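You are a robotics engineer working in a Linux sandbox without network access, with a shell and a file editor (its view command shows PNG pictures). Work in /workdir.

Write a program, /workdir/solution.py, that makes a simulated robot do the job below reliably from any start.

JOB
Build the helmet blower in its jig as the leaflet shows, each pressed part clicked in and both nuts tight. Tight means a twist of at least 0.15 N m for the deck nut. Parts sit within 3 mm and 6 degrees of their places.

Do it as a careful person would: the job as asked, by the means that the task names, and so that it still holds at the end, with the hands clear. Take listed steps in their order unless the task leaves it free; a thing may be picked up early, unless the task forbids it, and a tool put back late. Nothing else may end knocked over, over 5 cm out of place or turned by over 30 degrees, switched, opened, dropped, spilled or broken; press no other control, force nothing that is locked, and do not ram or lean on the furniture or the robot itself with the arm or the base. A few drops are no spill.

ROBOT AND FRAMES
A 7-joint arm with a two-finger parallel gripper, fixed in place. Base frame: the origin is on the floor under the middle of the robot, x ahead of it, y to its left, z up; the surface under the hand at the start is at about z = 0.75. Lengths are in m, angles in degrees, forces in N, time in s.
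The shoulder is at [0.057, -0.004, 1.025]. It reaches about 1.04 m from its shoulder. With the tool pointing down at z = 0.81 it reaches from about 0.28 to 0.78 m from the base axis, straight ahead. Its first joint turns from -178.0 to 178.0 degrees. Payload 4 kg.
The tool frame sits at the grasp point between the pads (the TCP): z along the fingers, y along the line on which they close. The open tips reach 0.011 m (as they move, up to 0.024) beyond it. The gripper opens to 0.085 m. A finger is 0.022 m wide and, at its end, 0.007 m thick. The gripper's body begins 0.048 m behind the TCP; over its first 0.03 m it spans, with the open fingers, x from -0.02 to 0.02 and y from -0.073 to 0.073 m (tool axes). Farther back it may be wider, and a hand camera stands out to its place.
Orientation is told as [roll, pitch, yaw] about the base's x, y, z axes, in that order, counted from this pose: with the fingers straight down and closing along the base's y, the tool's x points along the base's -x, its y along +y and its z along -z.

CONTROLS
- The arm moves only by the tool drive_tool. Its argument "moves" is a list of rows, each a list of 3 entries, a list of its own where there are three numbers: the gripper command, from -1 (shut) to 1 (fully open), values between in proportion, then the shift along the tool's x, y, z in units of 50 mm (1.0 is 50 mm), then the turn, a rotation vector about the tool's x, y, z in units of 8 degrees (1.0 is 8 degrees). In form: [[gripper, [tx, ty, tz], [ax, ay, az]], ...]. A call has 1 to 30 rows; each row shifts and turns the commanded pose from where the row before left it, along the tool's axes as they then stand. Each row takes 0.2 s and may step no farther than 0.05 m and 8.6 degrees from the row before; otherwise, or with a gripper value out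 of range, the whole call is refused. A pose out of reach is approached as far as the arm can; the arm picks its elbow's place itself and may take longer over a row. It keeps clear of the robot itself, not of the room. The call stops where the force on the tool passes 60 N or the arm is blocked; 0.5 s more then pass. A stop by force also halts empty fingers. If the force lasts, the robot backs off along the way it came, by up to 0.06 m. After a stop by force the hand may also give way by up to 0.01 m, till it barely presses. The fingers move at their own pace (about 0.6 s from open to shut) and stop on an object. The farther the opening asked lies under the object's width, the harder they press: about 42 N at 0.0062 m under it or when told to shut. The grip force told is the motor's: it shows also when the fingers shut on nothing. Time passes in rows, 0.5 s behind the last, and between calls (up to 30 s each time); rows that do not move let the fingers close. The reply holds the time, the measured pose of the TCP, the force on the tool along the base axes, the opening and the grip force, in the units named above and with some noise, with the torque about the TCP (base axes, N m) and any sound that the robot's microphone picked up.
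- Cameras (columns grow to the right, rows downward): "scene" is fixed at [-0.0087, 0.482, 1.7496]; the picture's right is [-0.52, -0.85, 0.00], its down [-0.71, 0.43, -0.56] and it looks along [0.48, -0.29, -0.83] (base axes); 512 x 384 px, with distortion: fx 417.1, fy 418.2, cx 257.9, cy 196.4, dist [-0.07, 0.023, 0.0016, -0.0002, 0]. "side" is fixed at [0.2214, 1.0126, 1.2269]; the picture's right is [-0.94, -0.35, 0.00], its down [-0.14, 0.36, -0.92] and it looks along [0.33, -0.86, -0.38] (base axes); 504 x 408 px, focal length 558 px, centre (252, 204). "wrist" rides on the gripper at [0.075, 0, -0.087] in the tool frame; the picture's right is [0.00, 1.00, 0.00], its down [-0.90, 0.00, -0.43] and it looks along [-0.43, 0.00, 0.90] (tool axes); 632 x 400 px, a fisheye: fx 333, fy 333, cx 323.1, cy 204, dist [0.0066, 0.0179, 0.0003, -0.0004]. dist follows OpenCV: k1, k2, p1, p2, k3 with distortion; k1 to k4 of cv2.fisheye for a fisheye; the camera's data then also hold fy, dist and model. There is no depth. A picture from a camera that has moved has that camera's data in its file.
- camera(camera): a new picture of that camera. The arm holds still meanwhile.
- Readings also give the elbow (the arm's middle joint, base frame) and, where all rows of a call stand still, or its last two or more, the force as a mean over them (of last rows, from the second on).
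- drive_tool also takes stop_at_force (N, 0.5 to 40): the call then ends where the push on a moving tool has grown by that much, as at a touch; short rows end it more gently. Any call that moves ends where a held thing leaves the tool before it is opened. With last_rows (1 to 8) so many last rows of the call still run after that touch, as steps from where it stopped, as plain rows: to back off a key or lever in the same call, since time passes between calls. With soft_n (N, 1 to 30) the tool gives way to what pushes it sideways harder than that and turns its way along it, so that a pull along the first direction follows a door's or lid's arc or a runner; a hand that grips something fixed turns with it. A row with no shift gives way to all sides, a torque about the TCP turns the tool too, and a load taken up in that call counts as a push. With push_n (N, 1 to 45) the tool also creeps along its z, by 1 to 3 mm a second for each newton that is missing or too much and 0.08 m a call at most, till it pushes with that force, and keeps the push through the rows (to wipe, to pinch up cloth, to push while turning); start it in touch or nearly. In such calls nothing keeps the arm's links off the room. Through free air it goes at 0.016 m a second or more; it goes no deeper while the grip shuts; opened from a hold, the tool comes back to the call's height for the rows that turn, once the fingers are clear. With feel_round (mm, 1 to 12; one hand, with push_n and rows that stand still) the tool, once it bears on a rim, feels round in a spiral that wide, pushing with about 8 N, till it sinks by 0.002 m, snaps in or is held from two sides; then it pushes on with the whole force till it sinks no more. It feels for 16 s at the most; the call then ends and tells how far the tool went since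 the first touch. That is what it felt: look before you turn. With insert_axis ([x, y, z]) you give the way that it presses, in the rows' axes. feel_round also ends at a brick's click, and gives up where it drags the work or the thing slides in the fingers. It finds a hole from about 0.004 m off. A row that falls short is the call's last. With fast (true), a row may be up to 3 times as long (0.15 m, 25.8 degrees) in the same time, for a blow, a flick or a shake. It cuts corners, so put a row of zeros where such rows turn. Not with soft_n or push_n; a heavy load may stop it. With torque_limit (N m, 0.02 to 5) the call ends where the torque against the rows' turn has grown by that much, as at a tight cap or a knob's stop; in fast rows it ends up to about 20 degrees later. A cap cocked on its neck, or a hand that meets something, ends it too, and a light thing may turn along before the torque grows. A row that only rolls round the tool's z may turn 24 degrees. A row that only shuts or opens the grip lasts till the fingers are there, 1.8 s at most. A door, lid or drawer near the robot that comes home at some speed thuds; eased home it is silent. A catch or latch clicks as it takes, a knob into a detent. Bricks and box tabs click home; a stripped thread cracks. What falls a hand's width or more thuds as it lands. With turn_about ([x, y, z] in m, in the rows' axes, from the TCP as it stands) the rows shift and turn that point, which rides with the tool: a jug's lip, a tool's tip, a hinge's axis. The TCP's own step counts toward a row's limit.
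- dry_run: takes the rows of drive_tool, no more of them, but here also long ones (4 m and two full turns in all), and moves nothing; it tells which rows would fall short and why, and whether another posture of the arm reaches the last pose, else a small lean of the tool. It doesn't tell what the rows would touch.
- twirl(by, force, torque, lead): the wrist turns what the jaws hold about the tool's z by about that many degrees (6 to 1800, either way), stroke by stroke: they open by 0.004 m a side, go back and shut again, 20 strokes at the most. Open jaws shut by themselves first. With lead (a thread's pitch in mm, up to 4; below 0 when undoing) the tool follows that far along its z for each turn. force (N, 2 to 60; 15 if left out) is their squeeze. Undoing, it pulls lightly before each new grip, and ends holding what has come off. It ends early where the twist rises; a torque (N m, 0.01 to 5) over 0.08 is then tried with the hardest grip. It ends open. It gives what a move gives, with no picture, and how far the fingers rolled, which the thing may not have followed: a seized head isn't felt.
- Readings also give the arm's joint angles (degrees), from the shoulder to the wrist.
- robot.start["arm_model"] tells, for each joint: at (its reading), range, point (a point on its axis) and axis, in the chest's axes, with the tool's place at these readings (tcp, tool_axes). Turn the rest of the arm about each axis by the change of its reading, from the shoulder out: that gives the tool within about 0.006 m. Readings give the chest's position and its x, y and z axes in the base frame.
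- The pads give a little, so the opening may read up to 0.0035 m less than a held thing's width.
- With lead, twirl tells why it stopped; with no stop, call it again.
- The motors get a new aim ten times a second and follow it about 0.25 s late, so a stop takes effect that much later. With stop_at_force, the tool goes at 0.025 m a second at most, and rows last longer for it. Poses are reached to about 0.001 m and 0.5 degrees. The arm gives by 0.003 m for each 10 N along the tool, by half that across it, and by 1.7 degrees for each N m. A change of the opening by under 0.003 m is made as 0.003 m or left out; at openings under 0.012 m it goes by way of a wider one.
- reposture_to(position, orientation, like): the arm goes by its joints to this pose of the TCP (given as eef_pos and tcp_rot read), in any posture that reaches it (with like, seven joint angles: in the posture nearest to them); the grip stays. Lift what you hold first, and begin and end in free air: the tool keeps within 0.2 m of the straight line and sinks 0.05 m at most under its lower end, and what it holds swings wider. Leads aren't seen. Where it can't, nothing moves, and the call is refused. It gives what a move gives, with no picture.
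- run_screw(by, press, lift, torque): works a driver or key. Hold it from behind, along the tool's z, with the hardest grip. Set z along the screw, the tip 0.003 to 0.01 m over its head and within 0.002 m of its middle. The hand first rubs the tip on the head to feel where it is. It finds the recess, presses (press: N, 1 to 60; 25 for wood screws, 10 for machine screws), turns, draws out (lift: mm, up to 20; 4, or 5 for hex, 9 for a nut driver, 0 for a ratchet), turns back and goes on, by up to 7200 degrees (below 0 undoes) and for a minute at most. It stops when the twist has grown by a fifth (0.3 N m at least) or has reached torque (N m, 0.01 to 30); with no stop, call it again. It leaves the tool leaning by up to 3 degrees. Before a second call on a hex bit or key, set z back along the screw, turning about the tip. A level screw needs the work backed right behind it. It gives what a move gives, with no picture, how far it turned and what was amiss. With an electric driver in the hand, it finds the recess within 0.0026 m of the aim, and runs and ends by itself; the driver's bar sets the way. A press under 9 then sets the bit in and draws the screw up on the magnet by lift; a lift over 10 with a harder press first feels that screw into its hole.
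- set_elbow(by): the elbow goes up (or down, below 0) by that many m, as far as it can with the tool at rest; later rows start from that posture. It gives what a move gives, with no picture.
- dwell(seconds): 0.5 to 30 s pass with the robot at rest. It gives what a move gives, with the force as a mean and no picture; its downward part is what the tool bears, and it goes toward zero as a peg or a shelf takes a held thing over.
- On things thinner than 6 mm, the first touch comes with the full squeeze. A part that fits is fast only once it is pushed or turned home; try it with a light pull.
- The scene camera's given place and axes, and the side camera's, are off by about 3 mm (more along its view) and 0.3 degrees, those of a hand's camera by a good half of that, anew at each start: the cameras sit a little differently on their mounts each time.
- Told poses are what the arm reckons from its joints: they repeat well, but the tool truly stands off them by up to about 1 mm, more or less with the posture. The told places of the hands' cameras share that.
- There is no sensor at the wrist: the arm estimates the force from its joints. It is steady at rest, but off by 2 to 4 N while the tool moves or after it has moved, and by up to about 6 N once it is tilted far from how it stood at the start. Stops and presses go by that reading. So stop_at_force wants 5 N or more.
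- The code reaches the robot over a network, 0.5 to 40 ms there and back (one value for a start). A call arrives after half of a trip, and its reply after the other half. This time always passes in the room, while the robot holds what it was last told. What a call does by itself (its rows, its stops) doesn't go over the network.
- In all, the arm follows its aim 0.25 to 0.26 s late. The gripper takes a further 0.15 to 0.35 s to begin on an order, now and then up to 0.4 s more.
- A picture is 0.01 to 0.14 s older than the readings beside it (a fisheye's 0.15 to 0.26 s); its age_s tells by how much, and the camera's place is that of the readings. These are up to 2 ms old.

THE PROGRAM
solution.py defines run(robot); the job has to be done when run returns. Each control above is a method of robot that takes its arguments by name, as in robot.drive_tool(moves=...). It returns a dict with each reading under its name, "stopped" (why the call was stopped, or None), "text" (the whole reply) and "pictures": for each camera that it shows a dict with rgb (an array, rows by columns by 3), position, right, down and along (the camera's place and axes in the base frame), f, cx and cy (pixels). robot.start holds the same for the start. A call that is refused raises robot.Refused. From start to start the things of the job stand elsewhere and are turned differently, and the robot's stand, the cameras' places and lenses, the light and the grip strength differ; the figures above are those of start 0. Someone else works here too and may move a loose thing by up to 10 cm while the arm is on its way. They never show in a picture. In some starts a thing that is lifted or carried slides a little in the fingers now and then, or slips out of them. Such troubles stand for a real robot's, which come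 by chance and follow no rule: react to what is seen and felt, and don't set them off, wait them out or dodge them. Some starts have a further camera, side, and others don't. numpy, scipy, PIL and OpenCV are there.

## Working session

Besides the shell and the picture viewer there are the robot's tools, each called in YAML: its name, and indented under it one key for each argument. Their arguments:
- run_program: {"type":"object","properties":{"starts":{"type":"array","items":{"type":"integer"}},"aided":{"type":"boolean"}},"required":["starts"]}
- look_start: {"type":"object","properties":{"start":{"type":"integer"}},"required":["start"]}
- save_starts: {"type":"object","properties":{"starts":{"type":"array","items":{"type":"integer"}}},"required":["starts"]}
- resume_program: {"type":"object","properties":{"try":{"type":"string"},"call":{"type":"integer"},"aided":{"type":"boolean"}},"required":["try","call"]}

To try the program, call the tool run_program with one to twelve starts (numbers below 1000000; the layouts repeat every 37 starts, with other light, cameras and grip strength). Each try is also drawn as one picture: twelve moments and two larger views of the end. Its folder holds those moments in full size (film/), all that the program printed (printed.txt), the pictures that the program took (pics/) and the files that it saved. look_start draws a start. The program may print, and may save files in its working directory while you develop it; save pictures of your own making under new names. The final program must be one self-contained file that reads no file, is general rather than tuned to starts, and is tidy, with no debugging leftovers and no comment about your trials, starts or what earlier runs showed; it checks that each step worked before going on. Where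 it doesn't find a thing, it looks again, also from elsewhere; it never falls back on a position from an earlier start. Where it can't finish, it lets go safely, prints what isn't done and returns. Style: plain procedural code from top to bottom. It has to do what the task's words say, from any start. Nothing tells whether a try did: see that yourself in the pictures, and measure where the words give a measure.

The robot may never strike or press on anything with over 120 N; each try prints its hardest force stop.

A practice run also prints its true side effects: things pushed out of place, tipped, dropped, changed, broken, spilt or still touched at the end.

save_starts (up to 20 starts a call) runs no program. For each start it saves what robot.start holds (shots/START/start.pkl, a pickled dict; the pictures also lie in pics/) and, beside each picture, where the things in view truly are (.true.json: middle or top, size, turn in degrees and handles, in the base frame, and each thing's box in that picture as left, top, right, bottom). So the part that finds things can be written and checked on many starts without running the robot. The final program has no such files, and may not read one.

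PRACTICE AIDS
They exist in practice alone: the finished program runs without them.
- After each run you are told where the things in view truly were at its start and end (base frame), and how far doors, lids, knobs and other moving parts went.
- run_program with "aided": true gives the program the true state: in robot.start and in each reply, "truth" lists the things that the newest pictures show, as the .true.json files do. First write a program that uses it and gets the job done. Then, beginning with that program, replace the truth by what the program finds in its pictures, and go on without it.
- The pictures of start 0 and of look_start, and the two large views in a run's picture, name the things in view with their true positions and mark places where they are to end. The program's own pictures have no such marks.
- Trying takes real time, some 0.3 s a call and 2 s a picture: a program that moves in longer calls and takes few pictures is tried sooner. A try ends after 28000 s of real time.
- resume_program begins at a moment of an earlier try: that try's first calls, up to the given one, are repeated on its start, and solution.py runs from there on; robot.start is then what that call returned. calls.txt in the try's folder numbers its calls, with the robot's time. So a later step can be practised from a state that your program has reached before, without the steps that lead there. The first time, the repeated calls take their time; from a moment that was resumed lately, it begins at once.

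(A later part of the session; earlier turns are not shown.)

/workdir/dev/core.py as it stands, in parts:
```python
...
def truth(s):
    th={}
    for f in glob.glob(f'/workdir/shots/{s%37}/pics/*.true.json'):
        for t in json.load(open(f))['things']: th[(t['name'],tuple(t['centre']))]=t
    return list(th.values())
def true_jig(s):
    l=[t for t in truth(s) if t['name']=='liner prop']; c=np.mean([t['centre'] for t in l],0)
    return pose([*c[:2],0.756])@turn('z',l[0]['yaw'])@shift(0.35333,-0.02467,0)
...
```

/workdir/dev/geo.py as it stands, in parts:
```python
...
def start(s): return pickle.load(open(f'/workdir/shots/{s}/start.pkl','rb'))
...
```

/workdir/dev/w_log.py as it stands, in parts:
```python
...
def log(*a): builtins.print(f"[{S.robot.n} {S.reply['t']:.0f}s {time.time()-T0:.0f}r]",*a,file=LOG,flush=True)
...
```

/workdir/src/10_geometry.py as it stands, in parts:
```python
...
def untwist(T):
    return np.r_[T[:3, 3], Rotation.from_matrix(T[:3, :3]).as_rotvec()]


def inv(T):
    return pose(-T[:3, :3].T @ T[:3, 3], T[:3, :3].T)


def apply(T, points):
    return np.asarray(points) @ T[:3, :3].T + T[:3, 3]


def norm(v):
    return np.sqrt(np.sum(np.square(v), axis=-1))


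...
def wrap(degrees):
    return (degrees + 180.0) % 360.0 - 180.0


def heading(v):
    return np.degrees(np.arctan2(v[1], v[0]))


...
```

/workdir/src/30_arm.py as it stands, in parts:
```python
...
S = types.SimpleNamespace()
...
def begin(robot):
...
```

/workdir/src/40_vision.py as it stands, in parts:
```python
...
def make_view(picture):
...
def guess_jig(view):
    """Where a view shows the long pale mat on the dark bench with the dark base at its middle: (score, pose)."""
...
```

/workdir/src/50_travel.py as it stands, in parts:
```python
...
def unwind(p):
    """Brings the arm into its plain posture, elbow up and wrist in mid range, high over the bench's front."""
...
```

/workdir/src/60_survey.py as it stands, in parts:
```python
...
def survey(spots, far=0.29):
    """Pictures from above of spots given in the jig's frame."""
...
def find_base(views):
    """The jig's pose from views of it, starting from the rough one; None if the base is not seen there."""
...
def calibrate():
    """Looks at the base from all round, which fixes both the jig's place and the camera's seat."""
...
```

```bash
cd /workdir && cat src/50_travel.py src/60_survey.py dev/build.py dev/core.py dev/w_log.py dev/x_survey.py dev/mont.py dev/geo.py
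```

```text
# ---------------------------------------------------------------- keeping clear of things

def surroundings(skip=(), bench=True):
    bodies = things(skip)
    return bodies + [(S.jig @ T, model) for T, model in BENCH] if bench and S.jig is not None else bodies


def gap(points, bodies, most=0.03):
    """The least distance of the points from the bodies, counted up to most."""
    for T, model in bodies:
        near = points[norm(points - apply(T, model["middle"])) < model["reach"] + most]
        local = apply(inv(T), near)
        for prism in model["room"]:
            close = ((local[:, 2] < prism[3] + most) & (np.abs(local[:, 0] - prism[0]) < prism[4] + most)
                     & (np.abs(local[:, 1] - prism[1]) < prism[5] + most))
            if close.any():
                most = min(most, distance([prism], local[close]).min())
        if most < 0:
            break
    return most


def carried_points():
    """Points on the hand and on what it holds, in the tool frame."""
    points = hand_points(round(S.width / MM / 2) * 2)[::3]
    if S.held is not None:
        points = np.vstack([points, apply(S.hold, SHAPES[S.held.kind]["skin"])])
    return points


def within_reach(T):
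    """The pose drawn toward the robot as far as the arm's length requires."""
    to_wrist = T[:3, 3] - S.hand_length * T[:3, 2] - S.shoulder
    excess = norm(to_wrist[:2]) - np.sqrt((S.upper_arm + S.forearm - 0.014) ** 2 - to_wrist[2] ** 2)
    return shift(*(-max(excess, 0) * unit(to_wrist[:2]))) @ T


def way_to(goal):
    """Waypoints to the goal: straight up, across at the lowest height that clears everything, and straight down."""
    points, bodies = carried_points(), surroundings()
    start = S.aim
    far = norm(goal[:2, 3] - start[:2, 3]) + 0.1 * norm(untwist(inv(start) @ goal)[3:])
    room = min(0.025, 0.004 + 0.3 * far)
    for height in np.arange(min(start[2, 3], goal[2, 3]), 1.2, 0.015):
        a, b = (within_reach(raised(T, height - T[2, 3])) if height > T[2, 3] else T for T in (start, goal))
        if all(gap(apply(T, points), bodies, room) >= room for T in [a] + between(a, b, 0.02, 12.0)):
            break
    return [T for T, end in ((a, start), (b, goal)) if T is not end] + [goal]


def travel(goal, settle=2):
    if not move(*way_to(goal), settle=settle):
        raise Trouble("the arm did not get where it was sent: " + str(S.reply["stopped"] or "out of reach"))


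def camera_pose(target, far, R):
    """The pose with the tool turned as R from which the camera looks straight at the target from that far."""
    R = R[:3, :3]
    return pose(target - R @ (CAMERA_AT + far * unit(np.array([-0.43, 0.0, 0.9]))), R)


def unwind(p):
    """Brings the arm into its plain posture, elbow up and wrist in mid range, high over the bench's front."""
    move(within_reach(raised(S.aim, max(0.0, 1.1 - S.aim[2, 3]))))
    side = azimuth(p)
    for far, height in ((0.42, 1.1), (0.36, 1.15), (0.48, 1.2)):
        goal = np.r_[S.shoulder[:2] + far * unit(p[:2] - S.shoulder[:2]), height]
        try:
            take_reading(S.robot.reposture_to(position=goal.tolist(), orientation=[0.0, 0.0, float(wrap(side + 180))],
                                              like=[float(side), 15, 0, 80, 0, 85, 0]))
            S.aim = S.tool
            return
        except S.robot.Refused:
            continue


# ---------------------------------------------------------------- the first look round

def new_part(name, kind, T=None, fixed=False):
    part = types.SimpleNamespace(name=name, kind=kind, T=T, fixed=fixed, seat=None)
    S.parts.append(part)
    return part


def survey(spots, far=0.29):
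    """Pictures from above of spots given in the jig's frame."""
    views = []
    for x, y in spots:
        target = apply(S.jig, (x, y, 0))
        options = [camera_pose(target, far, S.jig @ turn("x", lean) @ turn("z", yaw) @ DOWN)
                   for yaw in (-90, -120, -60) for lean in (22, 10, 35, 0, 48)]
        for goal in options:
            if strain(goal) < 1 and gap(apply(goal, hand_points(84)), surroundings()) >= 0.03:
                travel(goal)
                views.append(look())
                break
    return views


def find_base(views):
    """The jig's pose from views of it, starting from the rough one; None if the base is not seen there."""
    model, base = SHAPES["base"], S.jig[:3, 3]
    views = sorted(views, key=lambda view: norm(view["T"][:3, 3] - base))[:2]
    guesses = [S.jig @ turn("z", a) for a in np.arange(-6, 6.1, 1.5)]
    T = best_match(model, guesses, views, 0.045, 0.0015)[0][1]
    T, share = fit(model, T, views, leeway((10, 10, 3), (0.1, 0.1, 3)), spans=(3, 3, 2, 2, 1.5))
    return shift(0, 0, base[2] - T[2, 3]) @ T if share > 0.3 else None


def calibrate():
    """Looks at the base from all round, which fixes both the jig's place and the camera's seat."""
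    target, views = apply(S.jig, (0, 0, 0.012)), []
    for wrist, lean in ((-125, 0), (-60, 0), (0, 24), (0, -12), (60, 0), (125, 0)):
        outward = np.cross(-UP, np.r_[unit(target[:2] - S.shoulder[:2]), 0])
        goal = camera_pose(target, 0.225, tool_at(target, wrist, np.radians(lean) * outward))
        if np.isfinite(strain(goal)):
            travel(goal, settle=3)
            views.append(look())
    S.jig = calibrate_camera(views, S.jig)
    return views
import glob,sys
s=''.join(open(f).read() for f in sorted(glob.glob('/workdir/src/*.py')))
for f in sys.argv[1:]: s+='\n\n'+open('/workdir/dev/'+f).read()
open('/workdir/solution.py','w').write(s); compile(s,'solution.py','exec'); print(s.count('\n'),'lines')
import glob,sys,time
sys.path.insert(0,'/workdir/dev')
for f in sorted(glob.glob('/workdir/src/*.py')): exec(compile(open(f).read(),f,'exec'))
import geo,json,pickle
def truth(s):
    th={}
    for f in glob.glob(f'/workdir/shots/{s%37}/pics/*.true.json'):
        for t in json.load(open(f))['things']: th[(t['name'],tuple(t['centre']))]=t
    return list(th.values())
def true_jig(s):
    l=[t for t in truth(s) if t['name']=='liner prop']; c=np.mean([t['centre'] for t in l],0)
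    return pose([*c[:2],0.756])@turn('z',l[0]['yaw'])@shift(0.35333,-0.02467,0)
def fake(s):
    begin(types.SimpleNamespace(start=geo.start(s)))
# dev wrapper: logs calls and prints to log.txt, keeps the pose and opening of each look
import sys, time, pickle, traceback, builtins
np.set_printoptions(precision=2, suppress=True, linewidth=200)
_run=run
class Spy:
    def __init__(s,r): s.r=r; s.start=r.start; s.Refused=r.Refused; s.n=0; s.looks=[]; s.f=open('calls_full.txt','w'); s.truth=r.start.get('truth')
    def __getattr__(s,name):
        def call(**kw):
            r=getattr(s.r,name)(**kw); s.n+=1
            if 'truth' in r: s.truth=r['truth']
            k={a:(b if a!='moves' else len(b)) for a,b in kw.items()}
            known=('t','eef_pos','tcp_rot','ft_force','wrist_torque','gripper_width','grip_force','joint angles')
            extra=[l for l in r.get('text','').split('\n') if l.split(':')[0] not in known+('elbow','chest position','chest axes',"joints allow a turn about the tool's z of")]
            s.f.write(f"{s.n} {name} {k} "+' '.join(str(r[a]) for a in known if a in r)+' | '+' ; '.join(extra)[:500]+'\n'); s.f.flush()
            if name=='camera' and kw['camera']=='wrist':
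                s.looks.append(dict(call=s.n,tool=S.tool,width=S.width,mount=S.mount,jig=S.jig,hold=S.hold,held=S.held and S.held.name,parts=[dict(vars(p)) for p in S.parts])); pickle.dump(s.looks,open('looks.pkl','wb'))
            return r
        return call
def log(*a): builtins.print(f"[{S.robot.n} {S.reply['t']:.0f}s {time.time()-T0:.0f}r]",*a,file=LOG,flush=True)
def run(robot):
    global LOG,T0
    T0=time.time(); LOG=open('log.txt','w')
    try: _run(Spy(robot))
    except BaseException: traceback.print_exc(file=LOG); LOG.flush(); builtins.print(traceback.format_exc()[-400:])
import time
def run(robot):
    t0=time.time(); begin(robot)
    k,G=guess_jig(make_view(robot.start['pictures']['scene'])); S.jig=G
    unwind(apply(G,(-0.25,0,0))); log('unwound',S.reply['t'],S.reply['joint angles'])
    views=survey([(x,-0.02) for x in (-0.4,-0.24,-0.08,0.08,0.24,0.4)])
    log('survey',S.reply['t'],S.reply['joint angles'],len(views),time.time()-t0)
    S.jig=find_base(views); log(np.round(untwist(S.jig),4))
    calibrate(); log(np.round(untwist(S.jig),4),np.round(untwist(S.mount)*1e3,2),S.reply['t'],round(time.time()-t0))
    np.save('calib.npy',np.array([S.jig,S.mount]))
import cv2,glob,numpy as np,sys
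# mont.py run idx,idx.. cols scale [x0 y0 x1 y1]
run=sys.argv[1]; fs=sorted(glob.glob(f'/workdir/runs/{run}*/pics/*wrist.png'))
idx=eval('list('+sys.argv[2]+')') if sys.argv[2].startswith('range') else [int(a) for a in sys.argv[2].split(',')]
cols=int(sys.argv[3]); sc=float(sys.argv[4]); box=[int(a) for a in sys.argv[5:9]] or [0,0,632,400]
ims=[]
for i in idx:
    if i>=len(fs): continue
    im=cv2.imread(fs[i])[box[1]:box[3],box[0]:box[2]]; im=cv2.resize(im,None,fx=sc,fy=sc,interpolation=cv2.INTER_CUBIC)
    im=(255*(im/255.)**0.75).astype(np.uint8)
    cv2.putText(im,f'{i}:'+fs[i].split('/')[-1][:-10],(4,18),0,0.6,(0,0,255),2); ims.append(im)
while len(ims)%cols: ims.append(ims[0]*0)
cv2.imwrite('/workdir/tmp/a.png',np.vstack([np.hstack(ims[i:i+cols]) for i in range(0,len(ims),cols)]))
print(len(fs))
import numpy as np, cv2, json, pickle
from scipy.spatial.transform import Rotation as Rot
def axes(c): return np.array([c['right'],c['down'],c['along']],float)
def project(c,P):
    P=np.asarray(P,float); q=(P-np.asarray(c['position']))@axes(c).T
    x,y,z=q[...,0],q[...,1],q[...,2]; m=c.get('model'); fy=c.get('fy',c['f'])
    if m=='fisheye':
        r=np.hypot(x,y)+1e-12; t=np.arctan2(r,z); k=c['dist']; t2=t*t
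        s=t*(1+t2*(k[0]+t2*(k[1]+t2*(k[2]+t2*k[3]))))/r; a,b=x*s,y*s
    else:
        a,b=x/z,y/z
        if m=='radial':
            k1,k2,p1,p2,k3=c['dist']; r2=a*a+b*b; g=1+r2*(k1+r2*(k2+r2*k3))
            a,b=a*g+2*p1*a*b+p2*(r2+2*a*a), b*g+p1*(r2+2*b*b)+2*p2*a*b
    return np.stack([c['f']*a+c['cx'],fy*b+c['cy']],-1)
def ray(c,uv):
    uv=np.asarray(uv,float).reshape(-1,1,2); K=np.array([[c['f'],0,c['cx']],[0,c.get('fy',c['f']),c['cy']],[0,0,1]])
    m=c.get('model')
    if m=='fisheye': n=cv2.fisheye.undistortPoints(uv,K,np.array(c['dist'],float))
    else: n=cv2.undistortPoints(uv,K,np.array(c.get('dist',[0]*5),float))
    n=n.reshape(-1,2); d=np.c_[n,np.ones(len(n))]@axes(c); return d/np.linalg.norm(d,axis=1)[:,None]
def onplane(c,uv,z):
    d=ray(c,uv); p=np.asarray(c['position']); return p+d*((z-p[2])/d[:,2])[:,None]
def tri(obs):
    A=np.zeros((3,3)); b=np.zeros(3)
    for c,uv in obs:
        d=ray(c,uv)[0]; M=np.eye(3)-np.outer(d,d); A+=M; b+=M@np.asarray(c['position'])
    return np.linalg.solve(A,b)
def start(s): return pickle.load(open(f'/workdir/shots/{s}/start.pkl','rb'))
def load(png):
    c=json.load(open(png[:-4]+'.json')); c['rgb']=cv2.imread(png)[...,::-1].copy(); return c
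import glob
def pics(run): return [load(f) for f in sorted(glob.glob(f'/workdir/runs/{run}*/pics/*wrist.png'))]
def ortho(c,centre,z,half,res=0.0002,yaw=-90):
    a=np.radians(yaw); X=np.array([np.cos(a),np.sin(a),0]); Y=np.array([-np.sin(a),np.cos(a),0])
    u=np.arange(-half[0],half[0],res); v=np.arange(half[1],-half[1],-res)
    P=np.array([centre[0],centre[1],z])+u[None,:,None]*X+v[:,None,None]*Y
    uv=project(c,P).astype(np.float32)
    return cv2.remap(c['rgb'],uv[...,0],uv[...,1],cv2.INTER_CUBIC)
```

```bash
cd /workdir && cat runs/007_start7/log.txt && cut -c1-260 runs/007_start7/calls_full.txt | head -40 && python3 dev/mont.py 007_start7 "range(0,6)" 2 1.2; ls runs/007_start7 runs/007_start7/pics | head -50
```

```text
[2 10s 9r] unwound 10.1 [-17.1, 14.7, 1.2, 79.5, -0.3, 85.8, 0.5]
[14 22s 30r] survey 21.6 [-94.5, 36.9, -8.4, 79.5, -13.1, 48.2, 50.6] 6 30.005237817764282
[14 22s 31r] [ 0.46 -0.35  0.76  0.   -0.   -2.36]
[26 42s 59r] [ 0.45 -0.35  0.76  0.    0.   -2.36] [ 0.74  0.85  0.8  -0.63  1.2   0.91] 42.3 59
1 drive_tool {'moves': 2} 2.6 [0.4596, -0.0031, 1.1007] [0.1, -0.1, 0.0] [-0.6, 0.2, -0.8] [-0.07, -0.15, -0.09] 0.0851 0.0 [128.4, -44.8, 75.0, 84.6, 44.6, 104.3, 134.7] | 
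2 reposture_to {'position': [0.45999525682731324, -0.12797729898411578, 1.1], 'orientation': [0.0, 0.0, 162.24508784252066], 'like': [-17.754912157479364, 15, 0, 80, 0, 85, 0]} 10.1 [0.4601, -0.1285, 1.0995] [0.0, 0.0, 162.2] [-0.8, 0.1, -0.6] [-0.24, -0.31, 0
3 drive_tool {'moves': 9} 12.5 [0.7129, -0.049, 0.9377] [-0.1, 22.0, 135.1] [-0.9, 0.4, -0.6] [-0.43, -0.35, 0.03] 0.0851 0.2 [7.9, 41.5, 9.2, 70.2, 12.0, 53.9, -52.5] | mean force: [-0.21, 0.67, -0.79]
4 camera {'camera': 'wrist'}  | taken
5 drive_tool {'moves': 6} 14.3 [0.5992, -0.1626, 0.9374] [-0.1, 22.0, 135.1] [-1.4, 0.3, 0.1] [-0.18, -0.2, 0.12] 0.0851 0.1 [-4.2, 28.3, 9.0, 94.8, 12.1, 39.3, -41.7] | mean force: [-1.58, 0.12, 0.1]
6 camera {'camera': 'wrist'}  | taken
7 drive_tool {'moves': 6} 16.1 [0.4859, -0.2758, 0.9371] [-0.1, 22.0, 135.1] [0.1, 0.9, -1.0] [-0.34, -0.08, -0.1] 0.0851 0.0 [-25.5, 20.5, 5.4, 107.9, 6.8, 30.6, -19.8] | mean force: [-0.22, 0.51, -0.97]
8 camera {'camera': 'wrist'}  | taken
9 drive_tool {'moves': 6} 17.9 [0.3726, -0.3892, 0.9372] [-0.1, 22.0, 135.1] [-0.4, 0.6, -0.9] [-0.37, -0.13, -0.06] 0.0851 0.0 [-55.0, 19.5, -2.1, 109.5, -5.0, 29.4, 12.2] | mean force: [-0.77, 0.62, -1.02]
10 camera {'camera': 'wrist'}  | taken
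11 drive_tool {'moves': 6} 19.7 [0.2594, -0.5023, 0.9377] [-0.1, 22.0, 135.1] [-0.5, -0.5, -0.3] [-0.24, -0.16, 0.03] 0.0851 0.1 [-80.6, 25.7, -8.4, 99.6, -11.5, 36.1, 36.9] | mean force: [-0.88, -0.67, -0.33]
12 camera {'camera': 'wrist'}  | taken
13 drive_tool {'moves': 6} 21.6 [0.1461, -0.6154, 0.9379] [0.2, 22.0, 134.8] [-0.8, 0.6, -1.2] [-0.26, -0.26, -0.11] 0.0851 0.1 [-94.5, 36.9, -8.4, 79.5, -13.1, 48.2, 50.6] | mean force: [-1.02, 0.1, -1.02]
14 camera {'camera': 'wrist'}  | taken
15 drive_tool {'moves': 21} 27.2 [0.435, -0.3587, 0.8839] [-0.1, 0.3, 13.1] [-0.3, -1.4, 0.2] [-0.03, -0.29, 0.12] 0.0851 0.1 [-25.4, 39.2, 30.9, 86.0, -21.5, 60.8, -105.7] | mean force: [-0.3, -1.01, 0.17]
16 camera {'camera': 'wrist'}  | taken
17 drive_tool {'moves': 12} 30.2 [0.452, -0.3757, 0.8833] [0.2, 0.2, 78.2] [-0.8, 1.1, -0.7] [-0.29, -0.13, -0.09] 0.0851 0.1 [-35.5, 40.1, 14.5, 80.1, -10.3, 61.1, -50.1] | mean force: [-0.73, 1.05, -0.7]
18 camera {'camera': 'wrist'}  | taken
19 drive_tool {'moves': 14} 33.7 [0.437, -0.3358, 0.8833] [0.0, 24.0, 138.0] [-0.3, 0.1, -0.8] [-0.3, -0.21, -0.06] 0.0851 0.1 [-42.8, 24.8, -1.4, 115.1, 2.7, 16.1, -2.7] | mean force: [-0.37, 0.33, -0.98]
20 camera {'camera': 'wrist'}  | taken
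21 drive_tool {'moves': 8} 36.1 [0.4905, -0.3842, 0.877] [-0.2, -11.8, 138.0] [0.1, 0.6, -1.2] [-0.17, 0.04, 0.0] 0.0851 0.1 [-42.4, 53.9, -1.2, 53.4, 0.7, 84.5, -0.5] | mean force: [0.14, 0.53, -0.8]
22 camera {'camera': 'wrist'}  | taken
23 drive_tool {'moves': 13} 39.3 [0.4777, -0.3467, 0.8841] [0.2, 0.1, -161.6] [-0.7, 0.5, 0.1] [-0.17, -0.42, 0.05] 0.0851 0.1 [-49.6, 41.1, -17.4, 79.6, 13.0, 61.1, 48.4] | mean force: [-0.66, 0.42, -0.02]
24 camera {'camera': 'wrist'}  | taken
25 drive_tool {'moves': 12} 42.3 [0.4589, -0.3324, 0.8844] [0.1, 0.0, -96.9] [-0.6, 0.2, -0.7] [-0.25, -0.1, 0.14] 0.0851 0.1 [-59.3, 41.6, -33.6, 84.4, 24.7, 61.3, 103.5] | mean force: [-0.52, 0.22, -0.61]
26 camera {'camera': 'wrist'}  | taken
13
runs/007_start7:
calib.npy
calls.txt
calls_full.txt
film
film.png
log.txt
looks.pkl
pics
printed.txt
solution.py

runs/007_start7/pics:
000_scene.json
000_scene.png
000_side.json
000_side.png
000_wrist.json
000_wrist.png
005_wrist.json
005_wrist.png
007_wrist.json
007_wrist.png
010_wrist.json
010_wrist.png
012_wrist.json
012_wrist.png
014_wrist.json
014_wrist.png
017_wrist.json
017_wrist.png
020_wrist.json
020_wrist.png
022_wrist.json
022_wrist.png
025_wrist.json
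025_wrist.png
027_wrist.json
027_wrist.png
030_wrist.json
030_wrist.png
032_wrist.json
032_wrist.png
```

View /workdir/tmp/a.png

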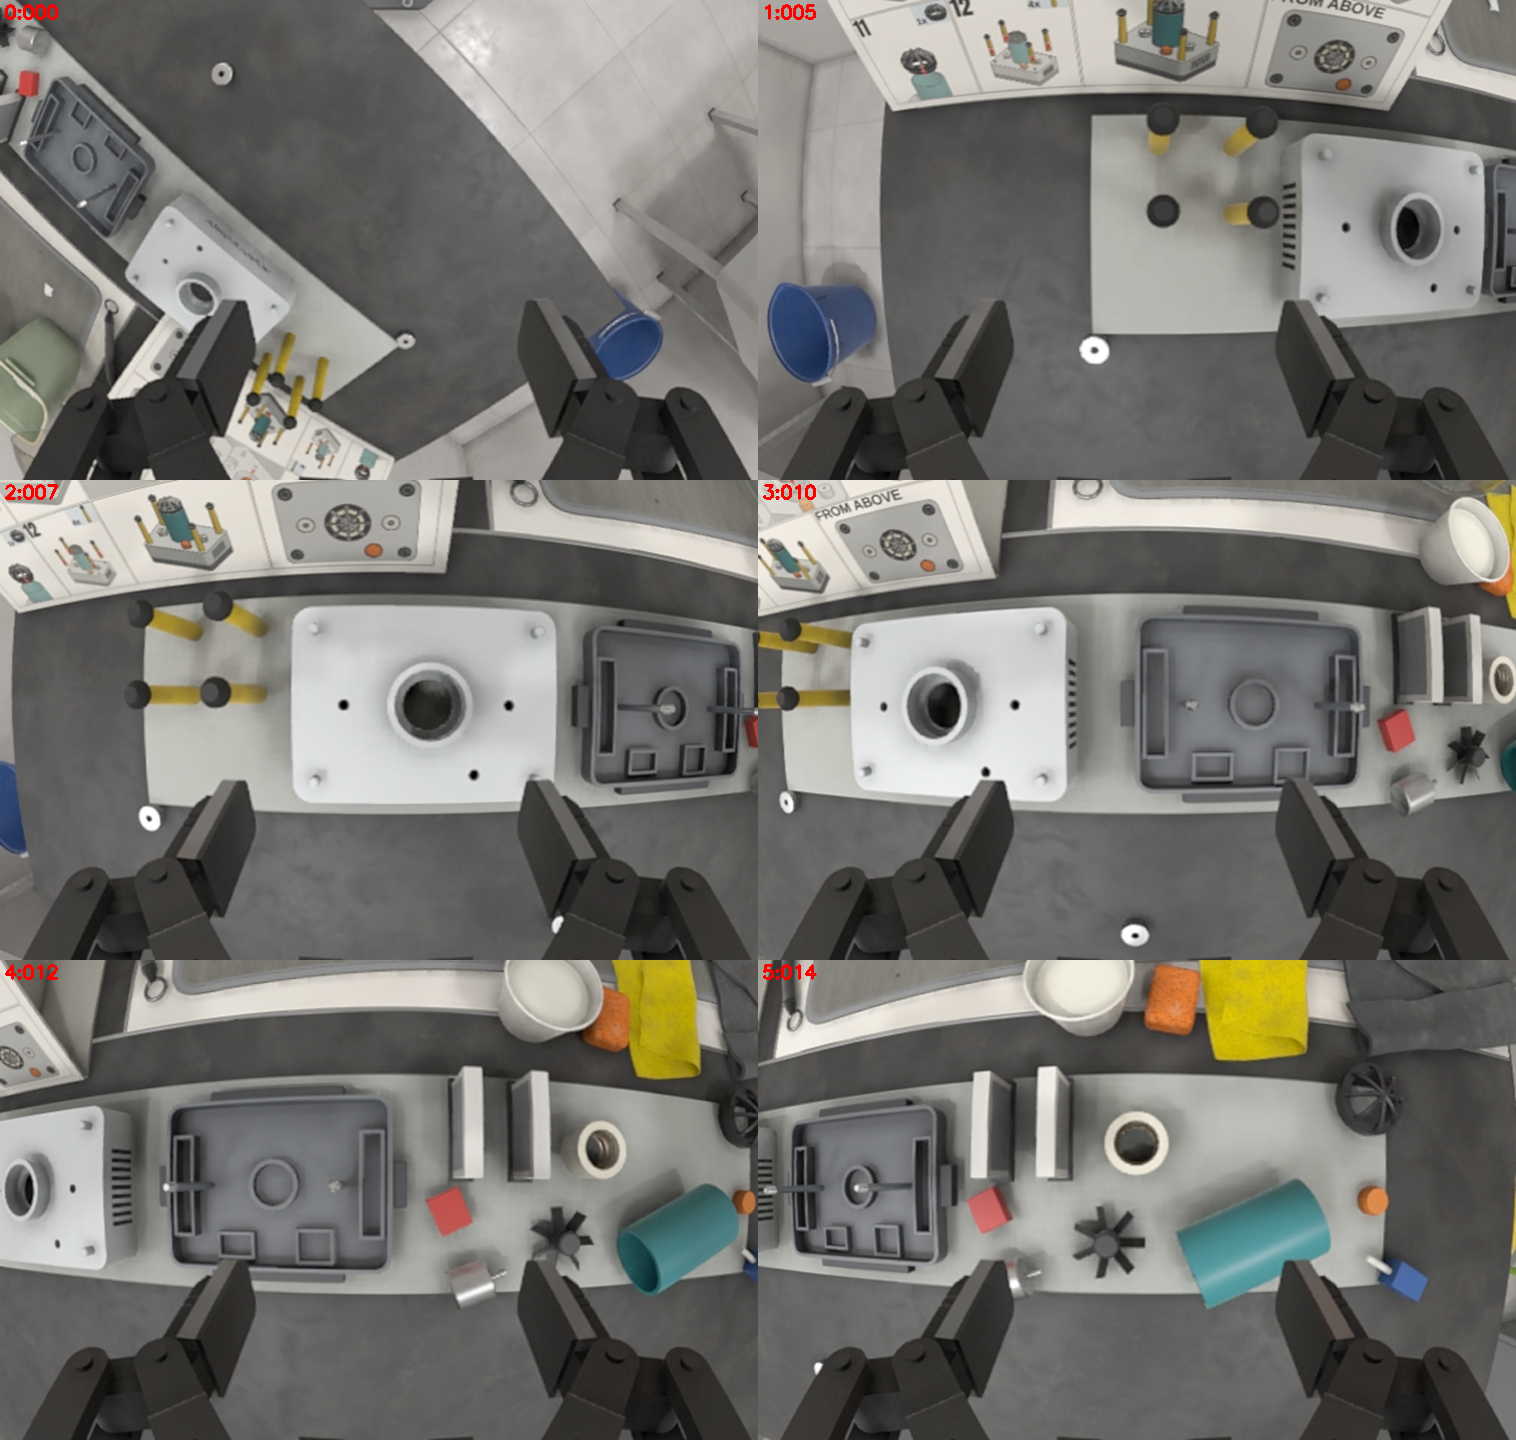

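```bash
cd /workdir && ls tmp | head -40; cat > dev/t1.py <<'E'
exec(open('/workdir/dev/core.py').read())
import collections
W=1100;H=520
im=np.full((H,W,3),255,np.uint8)
def px(x,y): return int(W/2+x),int(200-y)
cv2.rectangle(im,px(-440,83),px(442,-82),(200,200,200),1); cv2.rectangle(im,px(-85,62),px(85,-62),(100,100,100),1)
for s in range(37):
    J=true_jig(s); out=[]
    for t in truth(s):
        c=apply(inv(J),t['centre'])*1e3
        k=t['name'].split()[-1]
        if k=='prop': continue
        l={'filter':'F','deck':'D','ring':'H','motor':'M','fan':'f','cutout':'C','timer':'T','nut':'n','duct':'U','guard':'G','wheel':'w'}[k]
        cv2.putText(im,l,px(c[0]-4,c[1]-4),0,0.4,(0,0,200) if t.get('tilt',0)>2 else (0,100,0),1)
        if k=='deck' and norm(c[:2]-[-213,0])>12: out.append(f"D({c[0]:.0f},{c[1]:.0f},y{wrap(t['yaw']-heading(J[:3,0])):.0f})")
        if k=='motor' and c[1]>60: out.append(f"M({c[0]:.0f},{c[1]:.0f})")
    print(s,round(heading(J[:3,0])),np.round(apply(inv(J),[0.06,0,0])[:2]*1e3),*out,end=' | ')
cv2.imwrite('/workdir/tmp/a.png',im)
print(truth(7)[3])
E
python3 dev/t1.py
```

```text
a.png
b.png
fix16.npy
m0.png
m12.png
m24.png
s0_scene.png
s0_side.png
s0_wrist.png
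tab.py
0 -90 [  20. -462.] D(-208,-50,y-103) | 1 -135 [  28. -530.] D(-187,-72,y177) M(84,114) | 2 -135 [ -72. -580.] D(-213,-49,y123) | 3 -135 [  28. -530.] D(-204,-81,y19) | 4 -90 [ -80. -462.] D(-219,-78,y74) M(45,147) | 5 -135 [-123. -529.] D(-207,-50,y109) | 6 -90 [-130. -562.] D(-235,-58,y-97) | 7 -135 [  28. -530.] | 8 -135 [  28. -579.] | 9 -135 [ -72. -530.] | 10 -135 [-122. -579.] | 11 -90 [ -80. -462.] | 12 -135 [ -72. -580.] D(-196,-12,y-167) | 13 -135 [ -72. -530.] D(-204,-79,y142) | 14 -90 [  70. -462.] | 15 -135 [ -22. -529.] D(-199,-90,y56) | 16 -90 [  70. -462.] D(-216,-19,y64) | 17 -135 [-122. -579.] D(-186,-5,y-88) | 18 -90 [ -80. -462.] D(-215,-77,y79) | 19 -135 [ -72. -580.] D(-170,-79,y91) M(30,130) | 20 -90 [  70. -462.] | 21 -135 [-123. -529.] D(-265,-88,y179) | 22 -135 [  28. -530.] D(-194,-31,y63) M(2,134) | 23 -135 [-122. -579.] D(-193,-51,y65) | 24 -135 [-122. -579.] D(-174,-17,y92) | 25 -90 [ -80. -462.] | 26 -135 [ -22. -579.] D(-205,-22,y173) | 27 -90 [  20. -462.] D(-213,-90,y-111) | 28 -90 [  20. -462.] | 29 -135 [-122. -579.] D(-210,-98,y-125) M(-32,118) | 30 -135 [ -22. -579.] D(-190,-28,y94) M(-56,119) | 31 -135 [ -72. -529.] D(-203,-41,y155) | 32 -135 [ -72. -529.] | 33 -135 [  28. -530.] D(-180,-38,y-91) | 34 -135 [ -22. -579.] D(-241,-82,y-85) | 35 -90 [ -30. -462.] D(-200,-24,y115) | 36 -90 [ -80. -462.] D(-192,-20,y-67) | {'name': 'heater ring', 'centre': [0.306, -0.541, 0.771], 'size': [0.041, 0.041, 0.03], 'yaw': 75.0, 'tilt': 0, 'foot_top_z': [0.756, 0.786], 'box': [316, 168, 329, 182]}
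```

View /workdir/tmp/a.png

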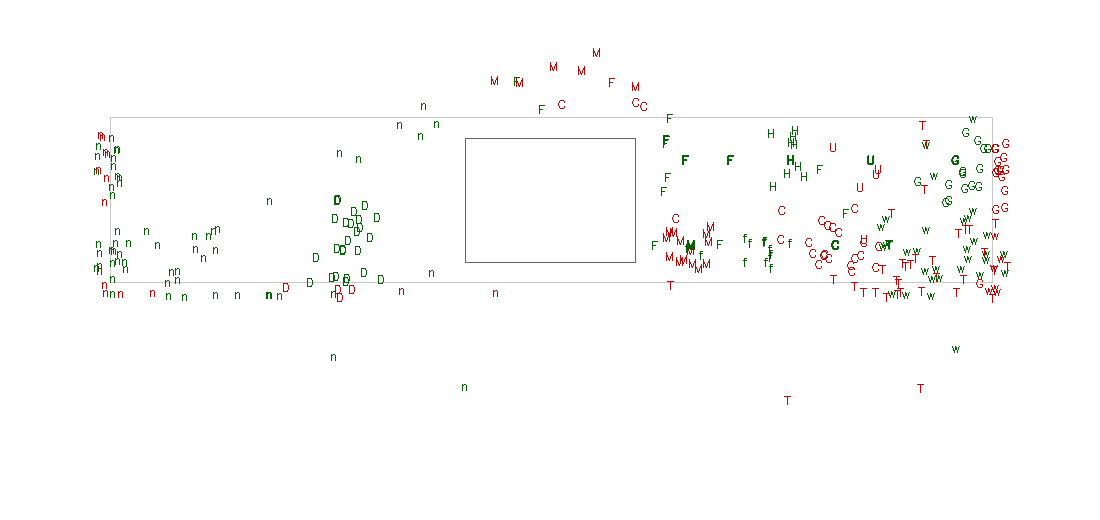

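```bash
cd /workdir && cat > dev/x_survey.py <<'E'
import time
def run(robot):
    t0=time.time(); begin(robot)
    k,G=guess_jig(make_view(robot.start['pictures']['scene'])); S.jig=G
    unwind(apply(G,(-0.25,0,0))); log('unwound',S.reply['t'],S.reply['joint angles'])
    views=survey([(x,0.0) for x in (-0.42,-0.28,-0.14,0,0.14,0.28,0.42)],0.28)
    views+=survey([(x,-0.13) for x in (0.42,0.21,0,-0.21,-0.42)],0.28)
    log('survey',S.reply['t'],S.reply['joint angles'],len(views),time.time()-t0)
    S.jig=find_base(views); log(np.round(untwist(S.jig),4))
    calibrate(); log(np.round(untwist(S.jig),4),np.round(untwist(S.mount)*1e3,2),S.reply['t'],round(time.time()-t0))
    np.save('calib.npy',np.array([S.jig,S.mount]))
E
python3 dev/build.py x_survey.py w_log.py
```

```text
834 lines
```

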